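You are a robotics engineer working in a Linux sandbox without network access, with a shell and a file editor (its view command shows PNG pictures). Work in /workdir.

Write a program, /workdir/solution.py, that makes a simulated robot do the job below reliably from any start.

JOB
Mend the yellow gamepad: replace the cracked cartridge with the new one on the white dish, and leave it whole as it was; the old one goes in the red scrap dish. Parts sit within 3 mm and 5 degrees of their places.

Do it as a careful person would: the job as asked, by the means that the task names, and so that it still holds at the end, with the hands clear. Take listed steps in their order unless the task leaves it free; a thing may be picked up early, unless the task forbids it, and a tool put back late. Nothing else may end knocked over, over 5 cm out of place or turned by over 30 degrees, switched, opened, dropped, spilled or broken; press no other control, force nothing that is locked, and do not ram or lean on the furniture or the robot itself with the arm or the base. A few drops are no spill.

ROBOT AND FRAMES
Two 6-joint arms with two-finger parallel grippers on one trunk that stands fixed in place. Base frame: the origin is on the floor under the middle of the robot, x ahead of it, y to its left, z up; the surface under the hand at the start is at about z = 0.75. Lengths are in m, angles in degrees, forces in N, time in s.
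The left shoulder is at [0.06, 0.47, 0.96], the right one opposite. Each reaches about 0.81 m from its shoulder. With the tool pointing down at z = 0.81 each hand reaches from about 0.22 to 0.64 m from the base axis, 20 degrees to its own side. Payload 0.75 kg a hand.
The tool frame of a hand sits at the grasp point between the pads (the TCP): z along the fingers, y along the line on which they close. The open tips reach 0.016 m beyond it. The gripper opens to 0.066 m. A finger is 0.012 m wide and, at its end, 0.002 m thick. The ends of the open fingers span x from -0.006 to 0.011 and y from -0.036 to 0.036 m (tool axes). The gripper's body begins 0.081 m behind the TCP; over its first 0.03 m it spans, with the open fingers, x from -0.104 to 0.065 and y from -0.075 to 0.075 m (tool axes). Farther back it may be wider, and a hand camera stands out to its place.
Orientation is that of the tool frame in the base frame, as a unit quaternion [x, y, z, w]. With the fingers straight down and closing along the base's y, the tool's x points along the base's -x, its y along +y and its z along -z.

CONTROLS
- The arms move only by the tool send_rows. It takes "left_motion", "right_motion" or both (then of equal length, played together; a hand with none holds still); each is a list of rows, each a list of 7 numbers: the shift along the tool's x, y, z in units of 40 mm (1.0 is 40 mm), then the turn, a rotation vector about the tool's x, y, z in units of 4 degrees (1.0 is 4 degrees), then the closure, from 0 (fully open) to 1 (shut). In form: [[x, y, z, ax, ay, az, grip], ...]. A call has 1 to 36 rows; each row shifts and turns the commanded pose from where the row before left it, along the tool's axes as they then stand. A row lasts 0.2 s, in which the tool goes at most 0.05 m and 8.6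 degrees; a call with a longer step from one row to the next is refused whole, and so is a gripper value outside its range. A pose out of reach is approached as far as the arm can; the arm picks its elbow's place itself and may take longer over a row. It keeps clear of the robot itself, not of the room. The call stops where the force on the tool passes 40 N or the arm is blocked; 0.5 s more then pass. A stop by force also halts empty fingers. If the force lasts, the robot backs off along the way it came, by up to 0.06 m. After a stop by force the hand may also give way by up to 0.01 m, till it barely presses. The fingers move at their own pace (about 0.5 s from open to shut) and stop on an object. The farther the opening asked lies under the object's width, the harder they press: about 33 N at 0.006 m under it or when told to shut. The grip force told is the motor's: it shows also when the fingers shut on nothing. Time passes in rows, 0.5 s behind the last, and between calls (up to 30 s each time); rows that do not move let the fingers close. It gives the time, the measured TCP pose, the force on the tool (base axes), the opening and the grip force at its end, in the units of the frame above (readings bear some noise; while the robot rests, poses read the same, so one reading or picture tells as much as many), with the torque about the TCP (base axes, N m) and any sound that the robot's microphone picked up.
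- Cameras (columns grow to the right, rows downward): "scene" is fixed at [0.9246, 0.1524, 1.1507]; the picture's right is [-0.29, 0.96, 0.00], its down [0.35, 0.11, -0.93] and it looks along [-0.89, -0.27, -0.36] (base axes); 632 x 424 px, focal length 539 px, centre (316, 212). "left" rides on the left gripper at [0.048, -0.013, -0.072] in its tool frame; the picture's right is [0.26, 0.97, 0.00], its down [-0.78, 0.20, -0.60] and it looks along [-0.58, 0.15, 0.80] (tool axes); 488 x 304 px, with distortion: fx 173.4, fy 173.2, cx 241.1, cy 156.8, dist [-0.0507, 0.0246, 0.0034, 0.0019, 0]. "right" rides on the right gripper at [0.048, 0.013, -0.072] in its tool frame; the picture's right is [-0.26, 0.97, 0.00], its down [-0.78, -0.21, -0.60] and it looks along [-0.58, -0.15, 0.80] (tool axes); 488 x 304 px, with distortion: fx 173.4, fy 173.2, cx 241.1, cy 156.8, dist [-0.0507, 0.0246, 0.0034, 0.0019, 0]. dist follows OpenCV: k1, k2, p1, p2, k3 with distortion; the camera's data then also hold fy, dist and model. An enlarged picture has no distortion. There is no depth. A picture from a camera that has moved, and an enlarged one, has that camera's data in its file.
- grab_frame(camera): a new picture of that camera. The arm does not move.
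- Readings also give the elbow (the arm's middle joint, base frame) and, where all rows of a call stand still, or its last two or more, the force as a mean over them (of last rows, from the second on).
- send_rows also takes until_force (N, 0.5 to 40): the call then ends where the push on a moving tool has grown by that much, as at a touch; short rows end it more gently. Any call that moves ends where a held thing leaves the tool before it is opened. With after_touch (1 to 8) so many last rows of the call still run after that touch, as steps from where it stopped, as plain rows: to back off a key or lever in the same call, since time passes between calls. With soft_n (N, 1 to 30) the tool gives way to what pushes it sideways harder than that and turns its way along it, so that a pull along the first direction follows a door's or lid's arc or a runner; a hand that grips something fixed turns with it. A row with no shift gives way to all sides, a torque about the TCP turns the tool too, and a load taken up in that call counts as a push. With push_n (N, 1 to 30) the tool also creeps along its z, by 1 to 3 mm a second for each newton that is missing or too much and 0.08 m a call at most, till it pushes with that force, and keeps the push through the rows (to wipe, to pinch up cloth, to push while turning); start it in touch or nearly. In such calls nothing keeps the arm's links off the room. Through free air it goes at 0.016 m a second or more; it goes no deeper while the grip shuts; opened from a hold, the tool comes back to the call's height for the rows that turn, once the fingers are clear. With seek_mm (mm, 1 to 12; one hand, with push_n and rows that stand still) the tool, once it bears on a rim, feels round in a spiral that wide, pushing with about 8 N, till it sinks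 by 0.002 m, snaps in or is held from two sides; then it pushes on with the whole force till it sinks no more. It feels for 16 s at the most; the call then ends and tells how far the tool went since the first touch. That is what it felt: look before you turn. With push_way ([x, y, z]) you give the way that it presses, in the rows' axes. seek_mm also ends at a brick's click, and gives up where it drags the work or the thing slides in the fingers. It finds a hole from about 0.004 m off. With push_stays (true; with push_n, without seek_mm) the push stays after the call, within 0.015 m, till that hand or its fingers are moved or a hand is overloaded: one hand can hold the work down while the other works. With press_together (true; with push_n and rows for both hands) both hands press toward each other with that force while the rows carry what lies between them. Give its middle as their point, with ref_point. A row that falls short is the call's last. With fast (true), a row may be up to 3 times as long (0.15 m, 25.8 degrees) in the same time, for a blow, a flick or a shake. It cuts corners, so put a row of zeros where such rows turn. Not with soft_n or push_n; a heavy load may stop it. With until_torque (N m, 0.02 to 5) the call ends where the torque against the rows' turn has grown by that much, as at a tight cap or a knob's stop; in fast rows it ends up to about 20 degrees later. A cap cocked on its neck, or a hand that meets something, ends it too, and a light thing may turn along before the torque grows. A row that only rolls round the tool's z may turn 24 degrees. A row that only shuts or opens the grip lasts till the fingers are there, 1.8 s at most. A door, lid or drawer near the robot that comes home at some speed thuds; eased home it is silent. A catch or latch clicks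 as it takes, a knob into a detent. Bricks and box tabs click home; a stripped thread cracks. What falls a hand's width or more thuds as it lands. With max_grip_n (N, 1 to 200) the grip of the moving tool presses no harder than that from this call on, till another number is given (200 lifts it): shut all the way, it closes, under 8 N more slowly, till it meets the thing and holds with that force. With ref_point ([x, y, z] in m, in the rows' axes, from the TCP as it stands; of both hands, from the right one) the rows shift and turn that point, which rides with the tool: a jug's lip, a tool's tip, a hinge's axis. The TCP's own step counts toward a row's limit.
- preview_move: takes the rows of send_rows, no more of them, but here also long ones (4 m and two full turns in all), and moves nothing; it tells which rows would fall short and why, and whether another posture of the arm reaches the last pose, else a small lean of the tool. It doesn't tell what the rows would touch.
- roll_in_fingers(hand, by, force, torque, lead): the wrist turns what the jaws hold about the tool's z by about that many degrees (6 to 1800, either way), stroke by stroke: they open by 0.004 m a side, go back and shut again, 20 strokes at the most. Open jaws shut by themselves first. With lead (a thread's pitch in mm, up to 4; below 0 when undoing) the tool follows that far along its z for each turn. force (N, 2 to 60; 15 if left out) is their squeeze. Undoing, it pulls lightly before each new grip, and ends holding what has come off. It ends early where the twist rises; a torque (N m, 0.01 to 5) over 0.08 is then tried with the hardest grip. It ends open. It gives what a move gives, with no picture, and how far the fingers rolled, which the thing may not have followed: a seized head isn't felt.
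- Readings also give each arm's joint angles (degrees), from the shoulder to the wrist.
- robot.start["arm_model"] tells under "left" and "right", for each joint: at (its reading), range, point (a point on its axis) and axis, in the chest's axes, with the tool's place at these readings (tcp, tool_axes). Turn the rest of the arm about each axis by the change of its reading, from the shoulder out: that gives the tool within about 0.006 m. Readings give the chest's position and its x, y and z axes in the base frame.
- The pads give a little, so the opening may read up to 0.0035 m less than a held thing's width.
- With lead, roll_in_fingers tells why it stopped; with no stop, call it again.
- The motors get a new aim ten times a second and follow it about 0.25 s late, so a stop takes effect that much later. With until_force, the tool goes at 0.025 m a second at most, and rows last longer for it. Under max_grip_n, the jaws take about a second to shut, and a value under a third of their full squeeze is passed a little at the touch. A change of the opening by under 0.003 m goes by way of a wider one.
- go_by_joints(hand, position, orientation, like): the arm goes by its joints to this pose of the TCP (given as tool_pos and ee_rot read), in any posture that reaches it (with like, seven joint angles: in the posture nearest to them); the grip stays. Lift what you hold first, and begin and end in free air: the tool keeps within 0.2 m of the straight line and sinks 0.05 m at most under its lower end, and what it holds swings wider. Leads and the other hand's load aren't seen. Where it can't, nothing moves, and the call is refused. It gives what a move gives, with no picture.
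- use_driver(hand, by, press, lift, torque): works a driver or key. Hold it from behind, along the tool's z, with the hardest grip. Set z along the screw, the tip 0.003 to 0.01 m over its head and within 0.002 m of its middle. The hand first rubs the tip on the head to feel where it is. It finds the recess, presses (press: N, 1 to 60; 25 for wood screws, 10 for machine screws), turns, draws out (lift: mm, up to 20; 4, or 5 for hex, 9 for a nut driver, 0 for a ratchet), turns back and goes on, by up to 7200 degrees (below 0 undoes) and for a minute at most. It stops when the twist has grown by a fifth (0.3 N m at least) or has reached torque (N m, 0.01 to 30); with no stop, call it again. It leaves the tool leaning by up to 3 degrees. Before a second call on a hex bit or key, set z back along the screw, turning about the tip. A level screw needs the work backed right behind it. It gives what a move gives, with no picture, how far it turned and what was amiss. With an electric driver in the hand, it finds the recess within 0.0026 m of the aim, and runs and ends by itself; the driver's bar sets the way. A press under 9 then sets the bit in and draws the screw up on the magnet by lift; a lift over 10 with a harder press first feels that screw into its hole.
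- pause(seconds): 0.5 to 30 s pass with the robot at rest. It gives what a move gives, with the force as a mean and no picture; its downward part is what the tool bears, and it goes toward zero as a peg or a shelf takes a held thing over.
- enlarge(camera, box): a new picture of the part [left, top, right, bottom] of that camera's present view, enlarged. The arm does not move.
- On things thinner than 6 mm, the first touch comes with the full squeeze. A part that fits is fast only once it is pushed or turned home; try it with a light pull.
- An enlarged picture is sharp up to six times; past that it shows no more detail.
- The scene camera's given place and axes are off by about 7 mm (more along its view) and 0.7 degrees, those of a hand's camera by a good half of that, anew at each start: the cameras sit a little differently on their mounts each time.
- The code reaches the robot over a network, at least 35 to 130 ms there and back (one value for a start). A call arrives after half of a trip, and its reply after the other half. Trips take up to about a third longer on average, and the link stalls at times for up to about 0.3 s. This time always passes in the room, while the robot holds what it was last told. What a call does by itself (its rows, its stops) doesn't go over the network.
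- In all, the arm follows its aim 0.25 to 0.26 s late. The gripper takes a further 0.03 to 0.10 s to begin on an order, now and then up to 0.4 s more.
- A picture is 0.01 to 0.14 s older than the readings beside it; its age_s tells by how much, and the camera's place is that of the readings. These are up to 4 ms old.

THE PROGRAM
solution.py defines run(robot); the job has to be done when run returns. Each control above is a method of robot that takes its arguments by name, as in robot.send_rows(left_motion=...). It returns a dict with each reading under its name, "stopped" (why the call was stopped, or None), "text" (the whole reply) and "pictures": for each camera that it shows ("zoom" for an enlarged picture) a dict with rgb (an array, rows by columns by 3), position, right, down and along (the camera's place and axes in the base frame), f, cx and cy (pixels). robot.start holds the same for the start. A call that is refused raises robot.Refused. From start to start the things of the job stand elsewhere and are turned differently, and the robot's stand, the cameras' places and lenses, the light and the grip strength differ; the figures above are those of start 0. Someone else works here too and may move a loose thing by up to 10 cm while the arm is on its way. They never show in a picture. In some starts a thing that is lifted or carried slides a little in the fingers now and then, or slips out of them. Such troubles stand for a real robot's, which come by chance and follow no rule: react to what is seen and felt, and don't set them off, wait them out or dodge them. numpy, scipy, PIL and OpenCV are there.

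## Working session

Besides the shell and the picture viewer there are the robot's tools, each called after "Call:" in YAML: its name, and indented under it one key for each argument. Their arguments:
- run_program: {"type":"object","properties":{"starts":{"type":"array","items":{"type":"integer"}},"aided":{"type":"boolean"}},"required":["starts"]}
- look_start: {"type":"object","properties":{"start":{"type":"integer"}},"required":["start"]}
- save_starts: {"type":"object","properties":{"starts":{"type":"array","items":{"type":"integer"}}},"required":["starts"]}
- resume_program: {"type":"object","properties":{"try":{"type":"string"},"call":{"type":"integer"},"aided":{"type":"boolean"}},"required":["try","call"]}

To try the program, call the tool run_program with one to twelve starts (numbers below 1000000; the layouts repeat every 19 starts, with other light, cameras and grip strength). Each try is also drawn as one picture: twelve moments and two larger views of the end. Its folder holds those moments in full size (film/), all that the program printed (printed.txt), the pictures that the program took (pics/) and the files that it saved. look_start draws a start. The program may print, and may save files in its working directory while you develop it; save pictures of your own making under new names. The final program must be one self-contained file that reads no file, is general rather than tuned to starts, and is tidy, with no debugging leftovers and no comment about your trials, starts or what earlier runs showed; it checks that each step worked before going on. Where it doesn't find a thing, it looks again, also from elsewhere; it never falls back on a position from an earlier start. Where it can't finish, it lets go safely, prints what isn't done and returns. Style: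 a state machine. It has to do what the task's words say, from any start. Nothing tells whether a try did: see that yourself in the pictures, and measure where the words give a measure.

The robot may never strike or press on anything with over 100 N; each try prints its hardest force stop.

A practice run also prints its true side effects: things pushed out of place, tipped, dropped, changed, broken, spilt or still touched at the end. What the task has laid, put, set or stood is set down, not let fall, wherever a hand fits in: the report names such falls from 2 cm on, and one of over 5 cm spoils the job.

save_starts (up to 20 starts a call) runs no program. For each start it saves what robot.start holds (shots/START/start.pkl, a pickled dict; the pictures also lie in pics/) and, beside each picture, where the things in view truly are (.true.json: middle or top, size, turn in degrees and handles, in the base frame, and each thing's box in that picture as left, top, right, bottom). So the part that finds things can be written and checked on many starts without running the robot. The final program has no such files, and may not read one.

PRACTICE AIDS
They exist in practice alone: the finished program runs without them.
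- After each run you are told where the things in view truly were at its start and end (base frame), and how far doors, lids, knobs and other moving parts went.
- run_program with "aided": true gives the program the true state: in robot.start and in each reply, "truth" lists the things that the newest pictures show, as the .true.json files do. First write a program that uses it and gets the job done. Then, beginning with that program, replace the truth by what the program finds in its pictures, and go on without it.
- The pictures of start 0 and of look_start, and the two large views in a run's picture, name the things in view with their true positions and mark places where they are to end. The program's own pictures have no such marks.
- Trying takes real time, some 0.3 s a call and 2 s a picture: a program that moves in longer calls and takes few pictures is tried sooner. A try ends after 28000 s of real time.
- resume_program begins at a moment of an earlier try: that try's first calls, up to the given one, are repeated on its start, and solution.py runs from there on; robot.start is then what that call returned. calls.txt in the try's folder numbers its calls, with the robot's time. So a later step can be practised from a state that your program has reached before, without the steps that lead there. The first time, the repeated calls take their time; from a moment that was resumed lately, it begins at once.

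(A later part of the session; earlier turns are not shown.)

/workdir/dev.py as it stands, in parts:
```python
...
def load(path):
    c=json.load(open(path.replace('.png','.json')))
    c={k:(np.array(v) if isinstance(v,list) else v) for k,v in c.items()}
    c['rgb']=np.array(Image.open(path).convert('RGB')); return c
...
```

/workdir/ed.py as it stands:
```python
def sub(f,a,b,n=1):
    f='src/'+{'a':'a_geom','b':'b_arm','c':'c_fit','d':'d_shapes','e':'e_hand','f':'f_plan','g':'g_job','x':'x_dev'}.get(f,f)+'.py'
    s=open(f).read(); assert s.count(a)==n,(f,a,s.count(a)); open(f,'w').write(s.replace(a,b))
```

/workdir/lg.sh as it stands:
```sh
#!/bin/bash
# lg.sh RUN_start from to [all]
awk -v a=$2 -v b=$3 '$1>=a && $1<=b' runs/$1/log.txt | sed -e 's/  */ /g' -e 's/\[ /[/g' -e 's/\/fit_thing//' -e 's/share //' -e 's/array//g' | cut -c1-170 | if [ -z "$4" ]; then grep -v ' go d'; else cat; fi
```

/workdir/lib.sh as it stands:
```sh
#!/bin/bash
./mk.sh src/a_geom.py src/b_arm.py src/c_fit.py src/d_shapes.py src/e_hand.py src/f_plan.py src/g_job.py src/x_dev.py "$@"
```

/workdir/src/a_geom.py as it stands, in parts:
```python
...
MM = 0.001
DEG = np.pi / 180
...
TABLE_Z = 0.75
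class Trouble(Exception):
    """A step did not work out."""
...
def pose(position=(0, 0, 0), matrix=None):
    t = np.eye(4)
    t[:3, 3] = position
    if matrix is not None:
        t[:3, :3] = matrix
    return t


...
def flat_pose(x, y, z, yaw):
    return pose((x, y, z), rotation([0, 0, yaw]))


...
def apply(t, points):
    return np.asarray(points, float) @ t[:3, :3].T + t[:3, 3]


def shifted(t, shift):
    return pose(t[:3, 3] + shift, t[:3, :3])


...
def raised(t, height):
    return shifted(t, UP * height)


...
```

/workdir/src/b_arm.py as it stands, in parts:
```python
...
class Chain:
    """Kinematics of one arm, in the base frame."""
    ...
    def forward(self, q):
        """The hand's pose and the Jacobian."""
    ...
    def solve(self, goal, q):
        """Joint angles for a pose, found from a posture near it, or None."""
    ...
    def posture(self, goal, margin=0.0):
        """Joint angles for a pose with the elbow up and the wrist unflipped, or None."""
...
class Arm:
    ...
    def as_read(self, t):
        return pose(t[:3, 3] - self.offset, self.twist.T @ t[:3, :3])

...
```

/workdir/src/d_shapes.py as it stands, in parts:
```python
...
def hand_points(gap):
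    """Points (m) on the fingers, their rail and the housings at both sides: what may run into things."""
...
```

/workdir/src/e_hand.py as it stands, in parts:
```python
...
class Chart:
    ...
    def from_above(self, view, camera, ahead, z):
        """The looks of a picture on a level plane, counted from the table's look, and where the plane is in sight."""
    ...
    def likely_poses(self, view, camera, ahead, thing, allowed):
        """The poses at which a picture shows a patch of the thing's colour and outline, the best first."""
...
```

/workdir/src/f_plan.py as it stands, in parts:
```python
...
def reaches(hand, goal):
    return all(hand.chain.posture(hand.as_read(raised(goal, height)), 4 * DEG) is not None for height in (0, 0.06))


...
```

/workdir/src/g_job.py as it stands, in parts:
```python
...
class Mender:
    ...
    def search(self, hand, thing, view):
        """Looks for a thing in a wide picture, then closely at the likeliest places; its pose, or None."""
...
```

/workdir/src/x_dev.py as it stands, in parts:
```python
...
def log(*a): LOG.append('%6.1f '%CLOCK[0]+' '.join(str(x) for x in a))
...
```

```bash
cd /workdir; ./lg.sh 038_start148 32 58 all; echo ...; ./lg.sh 038_start148 95 112 all; echo ...; ./lg.sh 038_start148 163.7 262 all | cut -c1-120; grep -n "send_rows" runs/038_start148/calls.txt | sed -n '1,3p' | cut -c1-300
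```

```text
 32.1 r go d [-21.4 -192.7 -5.9] err [-1. -0.3 1.6] F [-0.5 1.1 -0.9] gap 66.0
 32.1 CHOOSE thumb grip TABLE left turn 0 lean 28 to [330. 150. 750.] -112 helper cpu 0.3
 32.1 TAKE thumb grip left
 34.5 l go d [-124.8 -95.7 -189.2] err [-0.9 -0.4 2.1] F [-2.5 3. 0.5] gap 66.0
 35.4 fit#8 take/look yellow 0.90 n 258 [3. 4.4 -1.5 1.5 0.1 1.5]
 41.2 r go d [-121.7 292. -212.4] err [-0.5 1.7 1.4] F [-0.3 -0.9 0.5] gap 0.0
 41.2 fit#9 hold_pad_down/look yellow 0.82 n 219 [6.3 -4. -1. -1.1 0.3 -1.4]
 43.2 r go d [6.2 -3.9 -31.6] err [1.6 -0.8 1. ] F [-0.4 -1.4 0.1] gap 0.0
 43.2 fit#10 hold_pad_down/look yellow 0.82 n 289 [0.2 0.2 -0.1 0. -0.1 -0.1]
 45.1 r go d [-1.5 1. -12.2] err [1.1 0.1 1.3] F [-1. -0.7 1.1] gap 0.0
 46.8 r GO d [-1.1 -0.1 -7.3] err [0.7 -1. -1.3] F [-0.7 -1.7 0.8] gap 0.0
 48.2 r GO d [-0.7 1. -1.7] err [1.5 1.5 1. ] F [0.6 1.4 0.5] gap 0.0
 49.9 r GO d [-1.5 -1.5 -4. ] err [1.6 1.6 3.8] F [0.8 -2.1 6.3] gap 0.0
 51.0 press moved [0.3 0.2 -0.1 0. -0.3 -0. ] F [1.9 3.7 9.2]
 53.0 l go d [4.7 2.5 -37.4] err [0.8 0.2 -0.1] F [-0.8 0.3 0.1] gap 32.9
 53.0 fit#11 take/look yellow 0.88 n 267 [1. 1.3 0.1 0.2 -0.1 0.1]
 54.5 l go d [0.1 1. -3.9] err [0.3 -0.7 -0.7] F [-1. 0.8 -0.5] gap 32.9
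 56.3 l go d [-0.3 0.7 -17.3] err [0.5 -1.2 0.6] F [0.5 0.1 -0.6] gap 32.9
 56.3 fit#12 take/look yellow 0.88 n 242 [0.5 -0.1 -0. -0.1 -0.1 0. ]
 58.0 l go d [0. 1.2 -0.7] err [1. -0.6 0.6] F [1. -1. 0.9] gap 32.9
...
 96.6 r go d [-0.5 -9.4 -47.4] err [-2. 4.8 6. ] F [-1.1 -0.6 1.4] gap 0.0
 96.6 fit#19 hold_pad_down/look yellow 0.88 n 274 [-0.5 -0.2 0.5 -0.3 0.2 -0.1]
 98.8 r go d [1.5 -4.8 -16.2] err [-1.9 2.9 4.1] F [-1.7 -2.7 2.2] gap 0.0
 100.5 r GO d [1.9 -2.9 -10.1] err [-3.4 2.6 1.3] F [-1.1 -1.6 0.7] gap 0.0
 102.2 r GO d [3.4 -2.6 -4.3] err [-2.6 2.2 1.1] F [-1.2 -2.7 1.4] gap 0.0
 103.8 r GO d [2.6 -2.2 -4.1] err [-2.2 3. 2.5] F [-0.5 -1.4 1.2] gap 0.0
 105.4 r GO d [2.2 -3. -5.5] err [-1.7 3.5 4.5] F [-1.4 -1.8 2.2] gap 0.0
 106.6 press moved [0.1 0. -0.2 -0.1 0.2 0.1] F [-0.2 0.2 8.5]
 108.3 l go d [-0.4 -1.6 -33.8] err [-0.1 -0.8 0.7] F [-1.2 1.1 0.9] gap 32.7
 108.3 fit#20 take/look yellow 0.88 n 251 [1.3 0.9 0. 0.2 -0.1 0.2]
 110.0 l go d [1.2 1.6 -4.6] err [0.6 -0.8 -0.1] F [0.4 -0.1 0.8] gap 32.7
 111.7 l go d [-0.6 0.8 -17.9] err [0.5 -0.9 0.2] F [1.4 -0.9 0.9] gap 32.7
 111.7 fit#21 take/look yellow 0.79 n 215 [0.8 0.2 0.3 -0.2 0.1 0.2]
...
 165.2 l go d [0. 0. 40.] err [-0.4 -0. -2. ] F [1.9 -2.3 -1.4] gap 41.6
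 169.3 l go d [95.4 268.6 166.6] err [-0.7 1.7 2.8] F [0.1 0.4 -0.5] gap 41.6
 172.2 r go d [0. 0. 40.] err [-0.9 2.5 1. ] F [2.3 2.9 -3.1] gap 0.0
 176.4 r go d [127.3 -306.4 174.4] err [-2.2 -6.3 -19. ] F [-1.7 0.4 0.2] gap 0.0
 180.6 fit#29 g/survey/calibrate black 0.39 n 97 [-1.3 6. 6.2 0.1 0. -0.1]
 180.6 likely gamepad [([305., 25., -68.])]
 180.6 fit#30 survey/search yellow 0.05 n 12 [-10. 10.4 6. 3. 2.1 3.2]
 180.6 fit#31 survey/search yellow 0.08 n 19 [-24.6 9.4 -9.5 -1.3 -0.9 5.3]
 180.6 fit#32 survey/search yellow 0.06 n 14 [-19.5 -2.2 -1.4 0.6 -1.9 -1.9]
 180.6 likely gamepad [([298., 25., -135.])]
 180.6 fit#33 survey/search yellow 0.11 n 28 [-3.2 10.3 15.2 2.2 0.7 3.4]
 180.6 fit#34 survey/search yellow 0.07 n 19 [-0.2 -19.9 24.6 -4.6 4.8 -0.7]
 180.6 fit#35 survey/search yellow 0.78 n 171 [-9.3 10.1 21.4 1.6 -1.2 12.3]
 180.6 likely scrap dish []
 180.6 likely thumb grip [([245., 37., 0.]), ([155., 190., 0.]), ([322., -12., 0.])]
 180.6 fit#36 survey/search black 0.26 n 10 [25.2 -11.3 -0.3 0. 0. 0. ]
 180.6 fit#37 survey/search black 0.11 n 4 [-1.8 -2.1 -0.1 0. -0. -0. ]
 180.6 fit#38 survey/search black 0.23 n 9 [-15.4 -19.2 -1. -0. 0. 0. ]
 180.6 likely thumb grip [([242., -47., 0.]), ([520., -3., 0.]), ([503., -108., 0.])]
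 180.6 fit#39 survey/search black 0.10 n 4 [-11.8 10.1 1. 0. -0. 0. ]
 180.6 fit#40 survey/search black 0.14 n 7 [4. 3.6 0.3 -0. 0. -0. ]
 180.6 fit#41 survey/search black 0.20 n 10 [13.7 14.6 1.2 -0. -0. 0. ]
 180.6 likely new cartridge [([532., -105., 0.]), ([442., 37., 0.]), ([532., -138., 7.])]
 180.6 fit#42 survey/search teal 0.20 n 16 [-4. 14.6 0.7 0. 0. 2.5]
 180.6 fit#43 survey/search teal 0.21 n 17 [5.4 14.5 1.3 0. -0. 17.1]
 180.6 fit#44 survey/search teal 0.20 n 16 [5.4 14.5 1.4 0. -0. -12.5]
 180.6 fit#45 survey/search teal 0.11 n 10 [6.2 12. 0.8 -0. -0. -1.5]
 180.6 fit#46 survey/search teal 0.15 n 12 [-5. 13.7 1. -0. 0. -18.7]
 180.6 fit#47 survey/search teal 0.13 n 10 [-5.7 11.5 0.4 -0. 0. -4.1]
 180.6 fit#48 survey/search teal 0.88 n 62 [2.5 7.3 -0.1 0. -0. -31.5]
 188.7 l go d [17.6 -197.8 7.1] err [-3.4 -0.8 -1.4] F [-2.5 0.7 -0.7] gap 65.5
 191.5 fit#49 g/survey/calibrate black 0.63 n 156 [-1.3 6. 6.3 0.1 0. -0. ]
 194.7 r go d [17.4 197.9 35.5] err [8.5 -8.7 13.7] F [-0.8 -0.3 -0.3] gap 66.0
 194.7 likely gamepad [([275., 22., -113.])]
 194.7 fit#50 survey/search yellow 0.89 n 281 [-3.2 1.5 13.3 -1.5 2.7 1. ]
 194.7 likely scrap dish [([415., 120., 97.])]
 194.7 fit#51 survey/search red 0.99 n 127 [-3.2 2.1 -5.2 -0. 0. -5.2]
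 194.7 likely thumb grip [([498., 250., 0.]), ([240., 20., 0.]), ([495., 220., 0.])]
 194.7 fit#52 survey/search black 0.12 n 5 [-2. 0.4 0.1 -0. -0. 0. ]
 194.7 fit#53 survey/search black 0.18 n 7 [-1.9 -2.6 0.1 0. 0. 0. ]
 194.7 fit#54 survey/search black 0.20 n 8 [-1.7 19.1 -0.1 0. -0. -0. ]
 194.7 likely thumb grip [([520., 2., 0.]), ([520., -100., 0.]), ([240., 20., 0.])]
 194.7 fit#55 survey/search black 0.35 n 14 [-4.1 -0.8 0.2 0. -0. 0. ]
 194.7 fit#56 survey/search black 0.24 n 10 [-4.4 14.3 -0.1 0. 0. -0. ]
 194.7 fit#57 survey/search black 0.13 n 5 [-2.3 -3.3 0.2 0. 0. 0. ]
 194.7 likely gamepad [([285., 15., -113.])]
 194.7 fit#58 survey/search yellow 0.84 n 221 [-5.2 11.4 -8. -0.4 0.3 2. ]
 194.7 likely thumb grip [([232., 25., 0.]), ([325., 147., 0.]), ([235., 80., 0.])]
 194.7 fit#59 survey/search black 0.24 n 8 [-6.8 -1.4 0.2 0. -0. 0. ]
 194.7 fit#60 survey/search black 1.00 n 34 [0.1 2.6 -1.4 0. -0. 0. ]
 194.7 likely thumb grip [([232., 25., 0.]), ([525., 5., 0.]), ([235., 80., 0.])]
 194.7 fit#61 survey/search black 0.20 n 7 [-6.8 -1.6 0.2 0. 0. 0. ]
 194.7 fit#62 survey/search black 0.19 n 7 [-3.4 -4.8 0.2 -0. 0. 0. ]
 194.7 fit#63 survey/search black 0.17 n 6 [17.9 -5. -0.6 -0. 0. 0. ]
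 203.3 l go d [-75.3 22.3 15.9] err [0.4 -1. -0.7] F [0.6 -1.6 -0.1] gap 65.5
 206.2 fit#64 g/survey/calibrate black 0.70 n 173 [-0.1 4.5 2.6 0.3 -0.1 -0.6]
 210.8 r go d [-90.6 -10.6 -11.4] err [15.6 -4. 15.2] F [-1.9 -0.6 -2.5] gap 66.0
 210.8 likely gamepad []
 210.8 likely thumb grip [([500., 132., 0.]), ([398., 225., 0.]), ([550., 57., 0.])]
 210.8 fit#65 survey/search black 0.26 n 9 [12.8 30.2 0.9 0. -0. 0. ]
 210.8 fit#66 survey/search black 0.20 n 8 [2.7 -2.9 0.1 -0. -0. 0. ]
 210.8 fit#67 survey/search black 0.12 n 4 [-1.7 15.6 -0.1 -0. 0. 0. ]
 210.8 likely gamepad []
 210.8 likely thumb grip [([480., 17., 0.]), ([513., -3., 0.]), ([565., 127., 0.])]
 210.8 fit#68 survey/search black 0.22 n 9 [2. -5.9 -0.1 0. 0. 0. ]
 210.8 fit#69 survey/search black 0.24 n 9 [0. -8.1 -0.1 0. 0. 0. ]
 210.8 fit#70 survey/search black 0.10 n 4 [-8.8 4.5 -0.2 -0. -0. 0. ]
 218.1 l go d [139.5 271.1 -59.4] err [1.1 1.6 -0.5] F [-0.9 -0.7 0.2] gap 65.5
 221.1 fit#71 g/survey/calibrate black 0.81 n 200 [-1.3 6. 6.3 0.1 -0. -0.2]
 225.8 r go d [124.4 -266. -75.2] err [2.4 3.4 -15.4] F [-2.9 1.2 -0.6] gap 66.0
 225.8 likely gamepad []
 225.8 likely thumb grip [([348., 130., 0.]), ([372., 213., 0.]), ([248., 57., 0.])]
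 225.8 fit#72 survey/search black 0.98 n 50 [-0.3 1.7 4.3 -0. -0. -0. ]
 225.8 likely gamepad []
 225.8 found [('gamepad', ([284., 29., -111.])), ('scrap dish', ([412., 123., 92.])), ('thumb grip', ([325., 151., -113.
 230.2 r go d [-81.3 96.1 55.4] err [2.9 -4.3 -12.8] F [2.1 0.3 -0.6] gap 66.0
 230.2 CHOOSE cover TABLE left turn 0 lean 20 to [310. -110. 750.] -50 helper cpu 0.2
 230.2 TAKE cover left
 234.7 l go d [-177.9 -372.7 -163.4] err [-2.1 -2.4 -1.4] F [0. 0.2 -0.5] gap 65.5
 235.6 fit#73 take/look yellow 0.96 n 275 [2.5 9.7 -5.8 0.9 0.3 1.7]
 241.2 r go d [-124.9 293.2 -198.1] err [-5.5 22.1 31.1] F [-1.6 -3.9 0.2] gap 0.0
 241.2 fit#74 hold_pad_down/look yellow 0.98 n 116 [6.3 -1.1 -0.3 -1.6 0.5 -2. ]
 243.9 r go d [11.8 -19.7 -60.5] err [-4.3 6.7 10. ] F [-1.5 -1.3 1.6] gap 0.0
 243.9 fit#75 hold_pad_down/look yellow 0.92 n 206 [-1.2 -1. -0.7 -0.2 0.2 -0.3]
 245.8 r go d [3.1 -7.4 -21.4] err [-2.9 5.4 7. ] F [0. -1.4 0.8] gap 0.0
 247.8 r GO d [2.9 -5.4 -13. ] err [-3.3 3.4 5.3] F [-1.4 -2.6 0.8] gap 0.0
 249.6 press moved [-5.5 -6. -10.2 -1.5 0.1 1.1] F [1.3 2.2 8.2]
 251.6 l go d [4.6 10.8 -37.6] err [-0.2 0.5 0.4] F [-0.6 0.5 0.1] gap 41.6
 251.6 fit#76 take/look yellow 0.97 n 260 [1.2 -0.3 0.5 -0.2 -0.5 0.2]
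 253.2 l go d [1.2 -0.7 -3.9] err [-0.4 0.7 0.6] F [-2.3 3.8 -0.3] gap 41.6
 255.0 l go d [0.4 -0.7 -18.6] err [0.2 0.5 -1. ] F [0.4 1. -0.4] gap 41.6
 255.0 fit#77 take/look yellow 0.80 n 183 [0.5 0.2 0.6 -0.4 0.8 0.1]
 256.6 l go d [0.2 -0.3 1.6] err [0.5 0.7 -0.2] F [0.1 0.2 -0.1] gap 41.6
 259.4 l GO d [0. 0. 3.] err [0.9 -1.4 -1.2] F [0.9 -2.7 0.1] gap 29.0
 261.0 l GO d [-0.9 1.4 4.2] err [-0.6 0.2 -3.3] F [-0.3 0.9 -1.8] gap 29.0
2:2 5.0 s send_rows
4:4 10.0 s send_rows
5:5 10.9 s send_rows
```

```bash
cd /workdir; cat > slides.py <<'E'
import re,glob,sys,numpy as np
for f in sorted(glob.glob('runs/03[5-9]_*/log.txt')+glob.glob('runs/0[4-9]*/log.txt')):
    if sys.argv[1:] and not any(a in f for a in sys.argv[1:]): continue
    out=[]; sn=[]
    L=open(f).read().split('\n')
    for i,l in enumerate(L):
        if 'look_at_held' in l and 'take/' not in l:
            v=np.array([float(x) for x in re.findall(r'-?\d+\.\d*',l[l.index('['):])])
            if np.abs(v[:3]).max()>1.6: out.append('%s %s %s %s'%(l.split()[0],l.split()[2].split('/')[-2],l.split()[3],v[:3]))
        if 'HEARD' in l and 'snap' in l:
            m=re.search(r'F \[(.*?)\]',L[i+1]); sn.append(m.group(1).split()[-1] if m else '?')
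    print(f.split('/')[1],'snapF',','.join(sn),'|',' ; '.join(out))
E
python slides.py; cat runs/03[5-8]*/log.txt | grep -E "HEARD|STOPPED" | sed 's/^ *[0-9.]* *//' | sort | uniq -c
```

```text
035_start0 snapF 1.8,0.2,-0.5 | 
035_start1 snapF -0.9,-0.2,1.5 | 
035_start8 snapF 1.4,5.1,3.2 | 150.8 lay black [ 0.3 -0.   5.5]
036_start102 snapF 3.6,2.3,1.5 | 
036_start104 snapF -1.3 | 
036_start105 snapF 4.6,4.8,7.5 | 281.6 measure teal [-1.   0.   2.6]
036_start107 snapF -6.6,0.9,-1.1,-0.1 | 
036_start113 snapF 3.7,1.2,2.6 | 
037_start116 snapF 5.8,1.5,2.1 | 
037_start119 snapF 2.,-0.6,2.5 | 
037_start123 snapF -3.9,2.9,-0.3,5.1 | 372.6 measure black [-1.6 -0.4  2.6]
037_start125 snapF -0.2,2.5,2.4 | 
037_start127 snapF 6.7,7.5,5.6 | 
037_start128 snapF 1.5,-2.,4.6 | 354.2 measure black [-1.4 -0.4  2.8]
037_start130 snapF 5.3,4.6,5.2 | 313.2 measure grey [-1.6 -0.1  4.1]
037_start131 snapF -0.1,-0.6,-1. | 430.3 measure black [-1.6 -0.4  3. ]
038_start136 snapF 5.8,8.6,-0.8 | 240.1 lay brown [-0.8 -0.1  2.6] ; 454.9 measure black [-1.6 -0.3  2.6] ; 469.8 measure black [ 1.8  0.5 -3.1] ; 471.6 measure black [-1.6 -0.2  2.7] ; 488.4 measure black [ 1.9  0.5 -3.2] ; 490.2 measure black [-1.6 -0.2  2.6]
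038_start137 snapF 3.5,1.7,-0.1 | 439.1 measure black [-1.4 -0.3  2.8] ; 441.0 measure black [ 1.4  0.3 -2.7] ; 446.6 measure black [-1.4 -0.3  2.8]
038_start139 snapF 5.5,5.6,5.8 | 
038_start148 snapF 3.7,0.8,4.2 | 
038_start152 snapF 5.1,1.,3.7 | 
038_start153 snapF -1.3,1.8,1.5 | 297.2 measure teal [-0.9  0.   2.6]
038_start159 snapF 2.2,1.,5.1 | 150.3 lay black [-1.   0.   1.9] ; 223.5 lay grey [ 0.  -0.   4.3]
038_start160 snapF 1.6,2.9,1.7 | 
     68 HEARD ['pop']
      3 HEARD ['pop, pop']
     72 HEARD ['snap']
```

```bash
cd /workdir; ./lg.sh 038_start136 447 474 all | grep -v "look yellow"; cat vf.py devfit.py
```

```text
 448.1 r GO d [0. 0. 12.] err [3.8 1.8 1.8] F [1.6 1.2 -1. ] gap 18.0
 448.1 fit#137 g/take/look_at_held black 1.00 n 61 [-0.3 0. -1.4 -0. -1.8 -0. ]
 448.1 CHOOSE thumb grip PAD right turn 74 lean 21 to [331.6 -155.1 787.5] -91 cpu 0.0
 448.1 SEAT thumb grip right
 452.4 r go d [0.9 225.2 47.3] err [-3.5 0.8 -0.6] F [-0.2 -0.4 0.3] gap 18.0
 452.4 fit#140 seat/measure/look_at_held black 1.00 n 60 [0.1 0. -0.1 -0. -2.4 -0. ]
 454.9 r go d [0.4 -0.5 -12.2] err [-1. -0.2 -1.2] F [0.4 -0.3 -0.4] gap 18.0
 454.9 fit#142 seat/measure/look_at_held black 0.88 n 52 [-1.6 -0.3 2.6 -0.1 0.5 -0. ]
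 456.7 r GO d [1.5 0. 4.2] err [-3.2 0.9 -3.7] F [0.9 2.7 -1.3] gap 18.0
 456.7 fit#144 seat/measure/look_at_held black 0.68 n 42 [-0.3 -0.2 0.6 -0.1 0.6 -0. ]
 458.7 r GO d [3.1 -1.3 4.6] err [-2.5 -1.2 -4.1] F [1.5 0.3 -1.1] gap 18.0
 458.7 fit#146 seat/measure/look_at_held black 0.70 n 44 [-0. -0. 0. -0.1 0.7 -0. ]
 460.8 r GO d [2.8 1.2 4. ] err [-2.3 -0.6 -3.3] F [0.9 3. -1.9] gap 18.0
 460.8 fit#148 seat/measure/look_at_held black 0.71 n 44 [0.2 0. -0.1 -0.1 1.3 -0. ]
 462.6 r GO d [2.1 0.7 3.2] err [-1.7 1.2 -2.2] F [2. 3.3 0. ] gap 18.0
 462.6 fit#150 seat/measure/look_at_held black 0.76 n 47 [-0.2 -0.1 0.2 -0.1 0.7 -0. ]
 464.4 r GO d [2. -1.3 2.5] err [-2. -1.4 -2.9] F [2. 1.6 -0.5] gap 18.0
 464.4 fit#152 seat/measure/look_at_held black 0.76 n 47 [0.1 0. -0.1 -0.1 0.7 -0. ]
 466.3 r GO d [2.1 1.3 2.6] err [-2.1 0. -1.6] F [0.1 -1.1 -0.2] gap 18.0
 466.3 fit#154 seat/measure/look_at_held black 0.72 n 44 [0.2 0. -0.1 -0.1 1.3 -0. ]
 468.1 r go d [1.8 0.2 1.4] err [-1.7 0.8 -1.3] F [0.4 0.2 -1.4] gap 18.0
 468.1 fit#156 seat/measure/look_at_held black 0.79 n 49 [-0.2 -0.1 0.2 -0.1 0.7 -0. ]
 469.8 r GO d [1.8 -0.9 1.7] err [-2.2 0.1 -1.3] F [0.6 0.6 -1.4] gap 18.0
 469.8 fit#158 seat/measure/look_at_held black 0.90 n 57 [1.8 0.5 -3.1 -0.1 -2.3 -0. ]
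 471.6 r go d [1.8 0.5 -2.4] err [-2.3 0.4 -1.7] F [-1.1 0. -0.6] gap 18.0
 471.6 fit#160 seat/measure/look_at_held black 0.88 n 49 [-1.6 -0.2 2.7 -0.1 0.4 -0. ]
 473.6 r GO d [2.2 -0.5 4.5] err [-2.4 -0.5 -2.2] F [-0.4 -0.7 -0.8] gap 18.0
 473.6 fit#162 seat/measure/look_at_held black 0.82 n 51 [-0.1 -0.2 0.2 -0.1 1.2 -0. ]
from devfit import *
import sys
L=loadlog(sys.argv[1]); ims=[]; s=float(sys.argv[3]) if len(sys.argv)>3 else 1
for k in map(int,sys.argv[2].split(',')):
    f=L['fits'][k]; g=refit(f); im=draw(g,0,s) if g.sets else bright(f['shots'][0][0]['rgb'],0.6,s)
    cv2.putText(im,'#%d t%.0f'%(k,f['t']),(4,34),0,0.5,(0,255,255),1); ims.append(im)
save('tmp/a.png',ims,int(1500//(488*s)))
from dev import *
for _f in ('a_geom','b_arm','c_fit','d_shapes','e_hand','f_plan','g_job'): exec(open('/workdir/src/%s.py'%_f).read())
def draw(fit,k=0,s=2,g=0.6):
    edges,camera,marks,found=fit.sets[k]
    im=bright(edges.view.rgb,g,s)
    o=sum(len(x[0].points) for x in fit.sets[:k]); good=fit.good[o:o+len(marks)]
    px=edges.view.pixels(apply(inverse(camera)@fit.pose,edges.points))
    dots(im,px[good],s,(0,255,0)); dots(im,px[~good],s,(255,0,0)); dots(im,marks[found&~good],s,(0,80,255))
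    cv2.putText(im,'%.2f %d'%(fit.share,fit.count),(4,16),0,0.5,(255,255,255),1)
    return im
def unpack(d):
    v=View.__new__(View); v.__dict__.update(d); v.rgb=v.rgb.astype(np.float32); v.looks=looks_of(cv2.GaussianBlur(v.rgb,(0,0),0.8)); return v
def solids(p): 
    out=[]
    for d in p:
        K=Pillow if d['kind']=='Pillow' else Solid; s=K.__new__(K); s.__dict__.update(d); out.append(s)
    return out
def bodies(p): return [(solids(s),t) for s,t in p]
def loadlog(d):
    L=pickle.load(open(glob.glob('/workdir/runs/%s*/log.pkl'%d)[0],'rb')); seen=[]
    for v in [w['view'] for w in L['wides']]+[s[0] for f in L['fits'] for s in f['shots'] if isinstance(s[0],dict)]:
        if v['rgb'].ndim<3: v['rgb']=cv2.imdecode(v['rgb'],1)
    for f in L['fits']:
        sh=[]
        for v,c,s,b,a in f['shots']:
            if isinstance(v,dict): seen.append(v)
            else: v=seen[v]
            sh.append((v,c,s,b,a))
        f['shots']=sh
    return L
def shots_of(f): return [(unpack(v),c,solids(s),bodies(b),bodies(a)) for v,c,s,b,a in f['shots']]
def refit(f): return fitted(shots_of(f),f['guess'],f['spread'],f['reach'],f['pivot'])
```

```bash
cd /workdir; python vf.py 038_start136 140,142,146,158,160,162 1
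```

```text
(no output)
```

View /workdir/tmp/a.png

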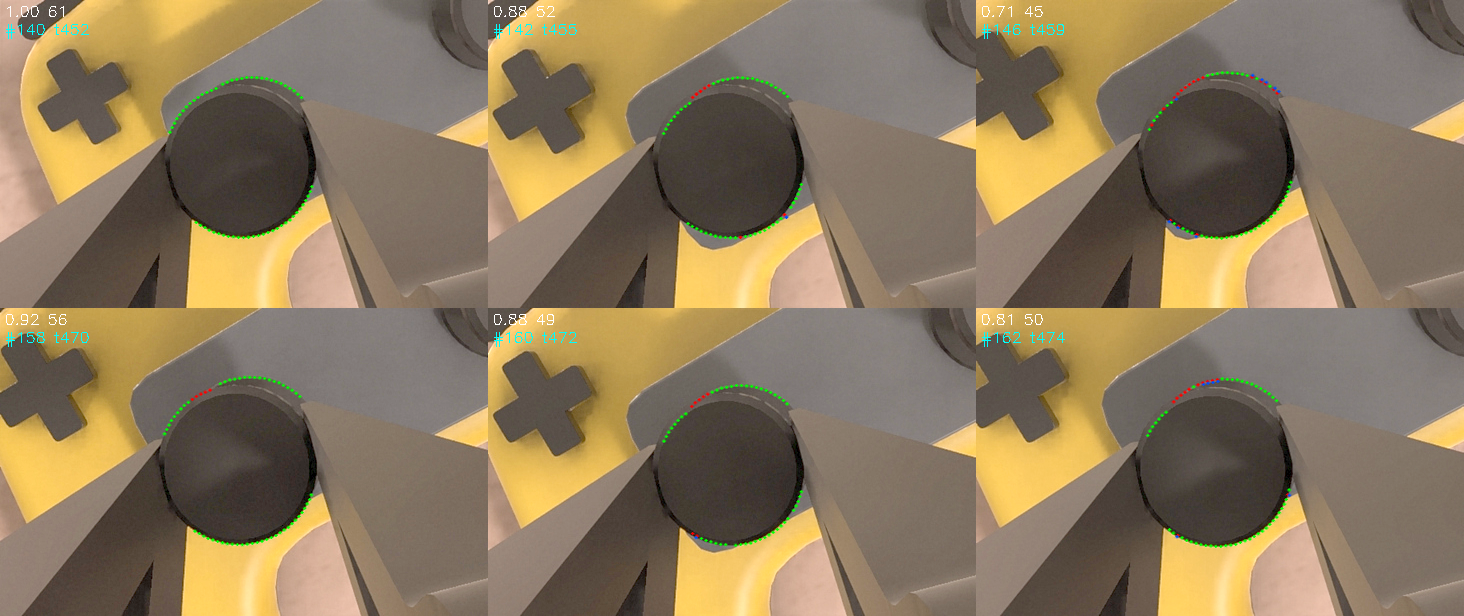

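```bash
cd /workdir; awk '$2>147 && $2<162' runs/038_start148/calls.txt; cat > solution.py <<'E'
def run(robot):
    print(robot.start["text"])
    print({k:v for k,v in robot.start.items() if k not in ("text","pictures","arm_model")}.keys())
    robot.grab_frame(camera="scene")
E
```

```text
112 147.2 s send_rows
113 148.2 s send_rows
114 148.2 s enlarge
115 149.5 s send_rows
116 153.9 s send_rows
117 154.1 s enlarge
118 156.5 s send_rows
119 156.5 s enlarge
120 158.6 s send_rows
121 160.8 s send_rows
122 161.6 s send_rows
```

Call:
resume_program:
  try: "038_start148"
  call: 116

```text
start 148: the program ran to its end; ended at 154 s after 1 calls; force stops 0; side effects: none; picture: runs/039_start148/film.png
truly, at the start (base frame, m): yellow gamepad middle [0.277, 0.034, 0.765], turned -113.0 degrees; cartridge middle [0.445, 0.041, 0.764], turned 55.0 degrees; stick cover middle [0.282, 0.032, 0.781], turned -113.0 degrees; thumb grip middle [0.291, 0.053, 0.796], turned -113.0 degrees; thumb grip middle [0.274, 0.012, 0.796], turned -113.0 degrees; red scrap dish top [0.415, 0.122, 0.754], turned -90.0 degrees; white dish middle [0.398, -0.038, 0.754], turned -90.0 degrees; service card middle [0.469, -0.075, 0.79], turned -90.0 degrees; kitchen scale tare button middle [0.524, 0.015, 0.769], slid to -0.0 (shut 0.0, open 0.002); red scrap dish middle [0.415, 0.122, 0.758], turned -90.0 degrees; cordless soldering iron middle [0.528, -0.183, 0.762], turned -90.0 degrees; iron's power key middle [0.528, -0.184, 0.772], slid to -0.0 (shut 0.0, open 0.002); soldering tray middle [0.565, -0.19, 0.757], turned -90.0 degrees; kitchen scale middle [0.61, 0.07, 0.759], turned -90.0 degrees; green circuit board middle [0.592, -0.24, 0.756], turned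 -90.0 degrees; solder reel middle [0.679, -0.128, 0.762], turned -130.0 degrees
truly, at the end (base frame, m): yellow gamepad middle [0.278, 0.035, 0.765], turned -113.0 degrees; cartridge middle [0.291, 0.054, 0.783], turned -113.0 degrees; cartridge middle [0.445, 0.041, 0.764], turned 55.0 degrees; stick cover middle [0.283, 0.033, 0.783], turned -114.0 degrees; thumb grip middle [0.39, 0.047, 0.758], turned -114.0 degrees; thumb grip middle [0.328, 0.151, 0.758], turned -114.0 degrees; cracked cartridge middle [0.274, 0.013, 0.783], turned -113.0 degrees; red scrap dish top [0.415, 0.122, 0.754], turned -90.0 degrees; white dish middle [0.398, -0.038, 0.754], turned -90.0 degrees; red scrap dish middle [0.415, 0.122, 0.758], turned -90.0 degrees; service card middle [0.469, -0.075, 0.79], turned -90.0 degrees; kitchen scale tare button middle [0.524, 0.015, 0.769], slid to -0.0 (shut 0.0, open 0.002); cordless soldering iron middle [0.528, -0.183, 0.762], turned -90.0 degrees; kitchen scale middle [0.61, 0.07, 0.759], turned -90.0 degrees; iron's power key middle [0.528, -0.184, 0.772], slid to -0.0 (shut 0.0, open 0.002); soldering tray middle [0.565, -0.19, 0.757], turned -90.0 degrees
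truly, parts that move: kitchen scale tare button slides from 0 (shut) to 2 (open) mm: -0 at the start, -0 to -0 on the way, -0 at the end; iron's power key slides from 0 (shut) to 2 (open) mm: -0 at the start, -0 to -0 on the way, -0 at the end; thumb stick turns from 0 (shut) to 20 (open) degrees: -0 at the start, -0 to -0 on the way, -0 at the end
time_s: 153.9
left_tool_pos: [0.2914, 0.0446, 0.8501]
left_ee_rot: [-0.571, 0.802, -0.081, -0.157]
left_contact_force: [-0.2, -1.4, -1.3]
left_torque: [-0.03, -0.04, -0.02]
left_finger_gap: 0.0416
left_grip_force: 0.0
left_joint angles: [54.1, 28.2, 0.0, 93.8, 23.5, 50.9, 111.2]
left_elbow: [0.1741, 0.3129, 1.1959]
right_tool_pos: [0.2651, -0.0101, 0.8758]
right_ee_rot: [0.693, 0.617, 0.288, -0.236]
right_contact_force: [-0.6, -2.4, 1.1]
right_torque: [-0.01, 0.11, 0.09]
right_finger_gap: 0.0
right_grip_force: 21.6
right_joint angles: [60.4, 18.7, 0.0, 114.4, 70.9, 14.9, 92.2]
right_elbow: [0.135, -0.3369, 1.2251]
right joints allow a turn about the tool's z of: [80.0, -270.0]
chest position: [0.0001, -0.0001, 0.96]
chest axes: [[1.0, 0.0, 0.0], [0.0, 1.0, 0.0], [0.0, 0.0, 1.0]]
dict_keys(['stopped', 'time_s', 'left_tool_pos', 'left_ee_rot', 'left_contact_force', 'left_torque', 'left_finger_gap', 'left_grip_force', 'left_joint angles', 'left_elbow', 'right_tool_pos', 'right_ee_rot', 'right_contact_force', 'right_torque', 'right_finger_gap', 'right_grip_force', 'right_joint angles', 'right_elbow', "right joints allow a turn about the tool's z of", 'chest position', 'chest axes'])
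```

```bash
cd /workdir; head -5 solution.py; ./lib.sh; ls runs | tail -3; python - <<'E'
import pickle,glob,numpy as np
f=sorted(glob.glob('shots/*/start.pkl'))[0]
s=pickle.load(open(f,'rb'))
for side in ('left','right'):
    m=s['arm_model'][side]; print(side,m['range']); print(np.round(m['axis'],2).tolist())
E
```

```text
def run(robot):
    print(robot.start["text"])
    print({k:v for k,v in robot.start.items() if k not in ("text","pictures","arm_model")}.keys())
    robot.grab_frame(camera="scene")
1612 solution.py
038_start159
038_start160
039_start148
left [[-175.0, 175.0], [-104.0, 70.0], [0.0, 0.0], [2.0, 178.0], [-175.0, 175.0], [-105.0, 126.0], [-175.0, 175.0]]
[[0.0, 0.0, -1.0], [0.78, 0.63, 0.0], [0.0, 0.0, 0.0], [0.78, 0.63, 0.0], [-0.63, 0.78, -0.03], [0.78, 0.63, -0.0], [0.01, -0.01, 1.0]]
right [[-175.0, 175.0], [-104.0, 70.0], [0.0, 0.0], [2.0, 178.0], [-175.0, 175.0], [-105.0, 126.0], [-175.0, 175.0]]
[[0.0, 0.0, 1.0], [-0.64, 0.77, 0.0], [0.0, 0.0, 0.0], [-0.64, 0.77, 0.0], [0.77, 0.64, 0.08], [-0.64, 0.77, -0.0], [-0.01, -0.01, -1.0]]
```

```bash
cd /workdir; cat > t13.py <<'E'
from devfit import *
s=pickle.load(open(sorted(glob.glob('shots/*/start.pkl'))[0],'rb'))
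c=Chain(s['arm_model']['right'],np.array(s['chest position']))
q=np.radians([60.4,18.7,114.4,70.9,14.9,92.2]); t,J=c.forward(q)
print(t[:3,3], np.degrees(np.arcsin(t[2,0])), np.linalg.svd(J)[1])
g=shifted(t,-np.array([4.9,14,30.8])*MM); print(np.degrees(c.solve(g,q)))
for dz in (0,-.03,-.05): print(np.degrees(c.solve(raised(g,dz),q)))
print(c.points, c.wrist, apply(t,c.wrist))
cl=Chain(s['arm_model']['left'],np.array(s['chest position']))
tl=cl.forward(np.radians([54.1,28.2,93.8,23.5,50.9,111.2]))[0]
print(tl[:3,3]); 
for T in (t,g):
  a=apply(T,hand_points(0)); b=apply(tl,hand_points(0.0416)); print(np.linalg.norm(a[:,None]-b[None],axis=-1).min(), a[a[:,0]<0.2].round(3).tolist())
E
python t13.py; ls runs/039_start148/ runs/039_start148/pics
```

```text
[0.27 0.   0.87] 43.715203582098205 [1.67 1.65 1.1  0.26 0.22 0.05]
[ 59.97  21.09 118.74  96.49  14.44  65.46]
[ 59.97  21.09 118.74  96.49  14.44  65.46]
[ 59.97  25.75 119.02 114.25  15.77  47.07]
[ 59.97  29.03 118.88 123.52  17.29  37.41]
[[ 0.06 -0.47  0.91]
 [ 0.06 -0.47  0.96]
 [ 0.12 -0.42  1.25]
 [ 0.28 -0.29  1.27]
 [ 0.35 -0.23  1.28]
 [ 0.35 -0.23  1.17]] [-0.    0.   -0.22] [ 0.24 -0.15  1.02]
[0.29 0.04 0.84]
0.038476818323215534 [[0.179, -0.081, 0.908], [0.185, -0.027, 0.96]]
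0.0400009582413733 [[0.175, -0.095, 0.877], [0.199, -0.099, 0.878], [0.18, -0.041, 0.929]]
runs/039_start148/:
calls.txt
film
film.png
pics
printed.txt
solution.py

runs/039_start148/pics:
141_scene.json
141_scene.png
```

```bash
cd /workdir; cat > t14.py <<'E'
from ed import sub
# ---- planning: postures count
sub('f','''def reaches(hand, goal):
    return all(hand.chain.posture(hand.as_read(raised(goal, height)), 4 * DEG) is not None for height in (0, 0.06))


def cheapest(options):
    """Of options (cost, choice, [(hand, pose), ...]), the cheapest choice whose poses are all in reach, or None."""
    for cost, choice, stops in sorted(options, key=lambda option: option[0])[:300]:
        if cost < np.inf and all(reaches(hand, goal) for hand, goal in stops):
            return choice
    return None
''','''def posture_cost(hand, goal):
    """What speaks against the arm's posture at a pose and just over it: out of reach, or its wrist nearly straight."""
    postures = [hand.chain.posture(hand.as_read(raised(goal, height)), 4 * DEG) for height in (0, 0.06)]
    if any(q is None for q in postures):
        return np.inf
    return (max(30 * DEG - min(q[4] for q in postures), 0) / (5 * DEG)) ** 2


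def cheapest(options):
    """Of options (cost, choice, [(hand, pose), ...]), the least cost with the postures counted in, and its choice."""
    least, best = np.inf, None
    for cost, choice, stops in sorted(options, key=lambda option: option[0])[:300]:
        if cost >= least:
            break
        cost += sum(posture_cost(hand, goal) for hand, goal in stops)
        if cost < least:
            least, best = cost, choice
    return least, best
''')
sub('g','''        choice = cheapest(options)
        if choice is None:
            raise Trouble("the gamepad is out of reach")''','''        _, choice = cheapest(options)
        if choice is None:
            raise Trouble("the gamepad is out of reach")''')
sub('g','''"""Where the other hand may hold the gamepad down while this one works at such a turn: (cost, pose) or None."""''',
 '''"""Where the other hand may best hold the gamepad down while this one works at such a turn: cost and pose."""''')
sub('g','''options.append((cost, (cost, press), [(helper, goal)]))''','''options.append((cost, press, [(helper, goal)]))''')
sub('g','''                    options.append((totals[k], (hand, grasp, poses[k], helper), stops))
        return cheapest(options)''','''                    options.append((totals[k], (hand, grasp, poses[k], helper), stops))
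        return cheapest(options)[1]''')
# ---- learning: no outliers
sub('b','''                gain = self.doubt[j] @ row / (row @ self.doubt[j] @ row + self.SCATTER[j] ** 2)
                self.doubt[j] -= np.outer(gain, row @ self.doubt[j])
''','''                variance = row @ self.doubt[j] @ row + self.SCATTER[j] ** 2
                gain, short = self.doubt[j] @ row / variance, np.clip(short, *np.array([-4, 4]) * np.sqrt(variance))
                self.doubt[j] -= np.outer(gain, row @ self.doubt[j])
''')
sub('d','''    DISH = auto()
    HAND = auto()
''','''    DISH = auto()
    HAND = auto()
    ASTRAY = auto()      # slipped from the fingers or badly seated: it may lie anywhere, also aslant
''')
sub('e','''    def likely_poses(self, view, camera, ahead, thing, allowed):
        """The poses at which a picture shows a patch of the thing's colour and outline, the best first."""
        looks, seen = self.from_above(view, camera, ahead, TABLE_Z + thing.middle[2])''',
'''    def likely_poses(self, view, camera, ahead, thing, allowed, floor):
        """The poses on a floor at which a picture shows a patch of the thing's colour and outline, the best first."""
        looks, seen = self.from_above(view, camera, ahead, floor + thing.middle[2])''')
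sub('e','''poses.append(flat_pose(*self.places[cell], TABLE_Z, yaws[best[cell]]))''','''poses.append(flat_pose(*self.places[cell], floor, yaws[best[cell]]))''')
E
python t14.py; grep -n "first_hold\|unload\|\.height" src/*.py
```

```text
src/d_shapes.py:118:        self.height, self.middle, self.span = height * MM, UP * middle * MM, span * MM
src/e_hand.py:13:        self.part = self.hold = self.first_hold = None
src/e_hand.py:145:            tops = np.maximum(tops, self.footprint(thing) * np.float32(thing.pose[2, 3] + thing.height))
src/g_job.py:41:        self.troubles, self.unload = 0, False
src/g_job.py:81:        self.pad.height = (SHAFT_TOP + 7 * any(grip.place is Place.PAD for grip in self.grips)) * MM
src/g_job.py:200:        guess = pose(apply(hand.hold, part.middle), hand.first_hold[:3, :3]) @ pose(-part.middle)
src/g_job.py:395:        if held and (self.unload or held is not self.part):
src/g_job.py:438:        hand.part, hand.hold, hand.first_hold = part, inverse(self.grasp), inverse(self.grasp)
src/g_job.py:472:        unloaded, self.unload = self.unload, False
src/g_job.py:473:        return State.SURVEY if unloaded else State.CHOOSE
src/g_job.py:555:        self.unload = bool(self.hand and self.hand.part)
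src/g_job.py:556:        return State.CHOOSE if self.unload else State.SURVEY
src/g_job.py:561:        for action in (self.recover, lambda: self.unload and self.choose() and self.lay(),
```

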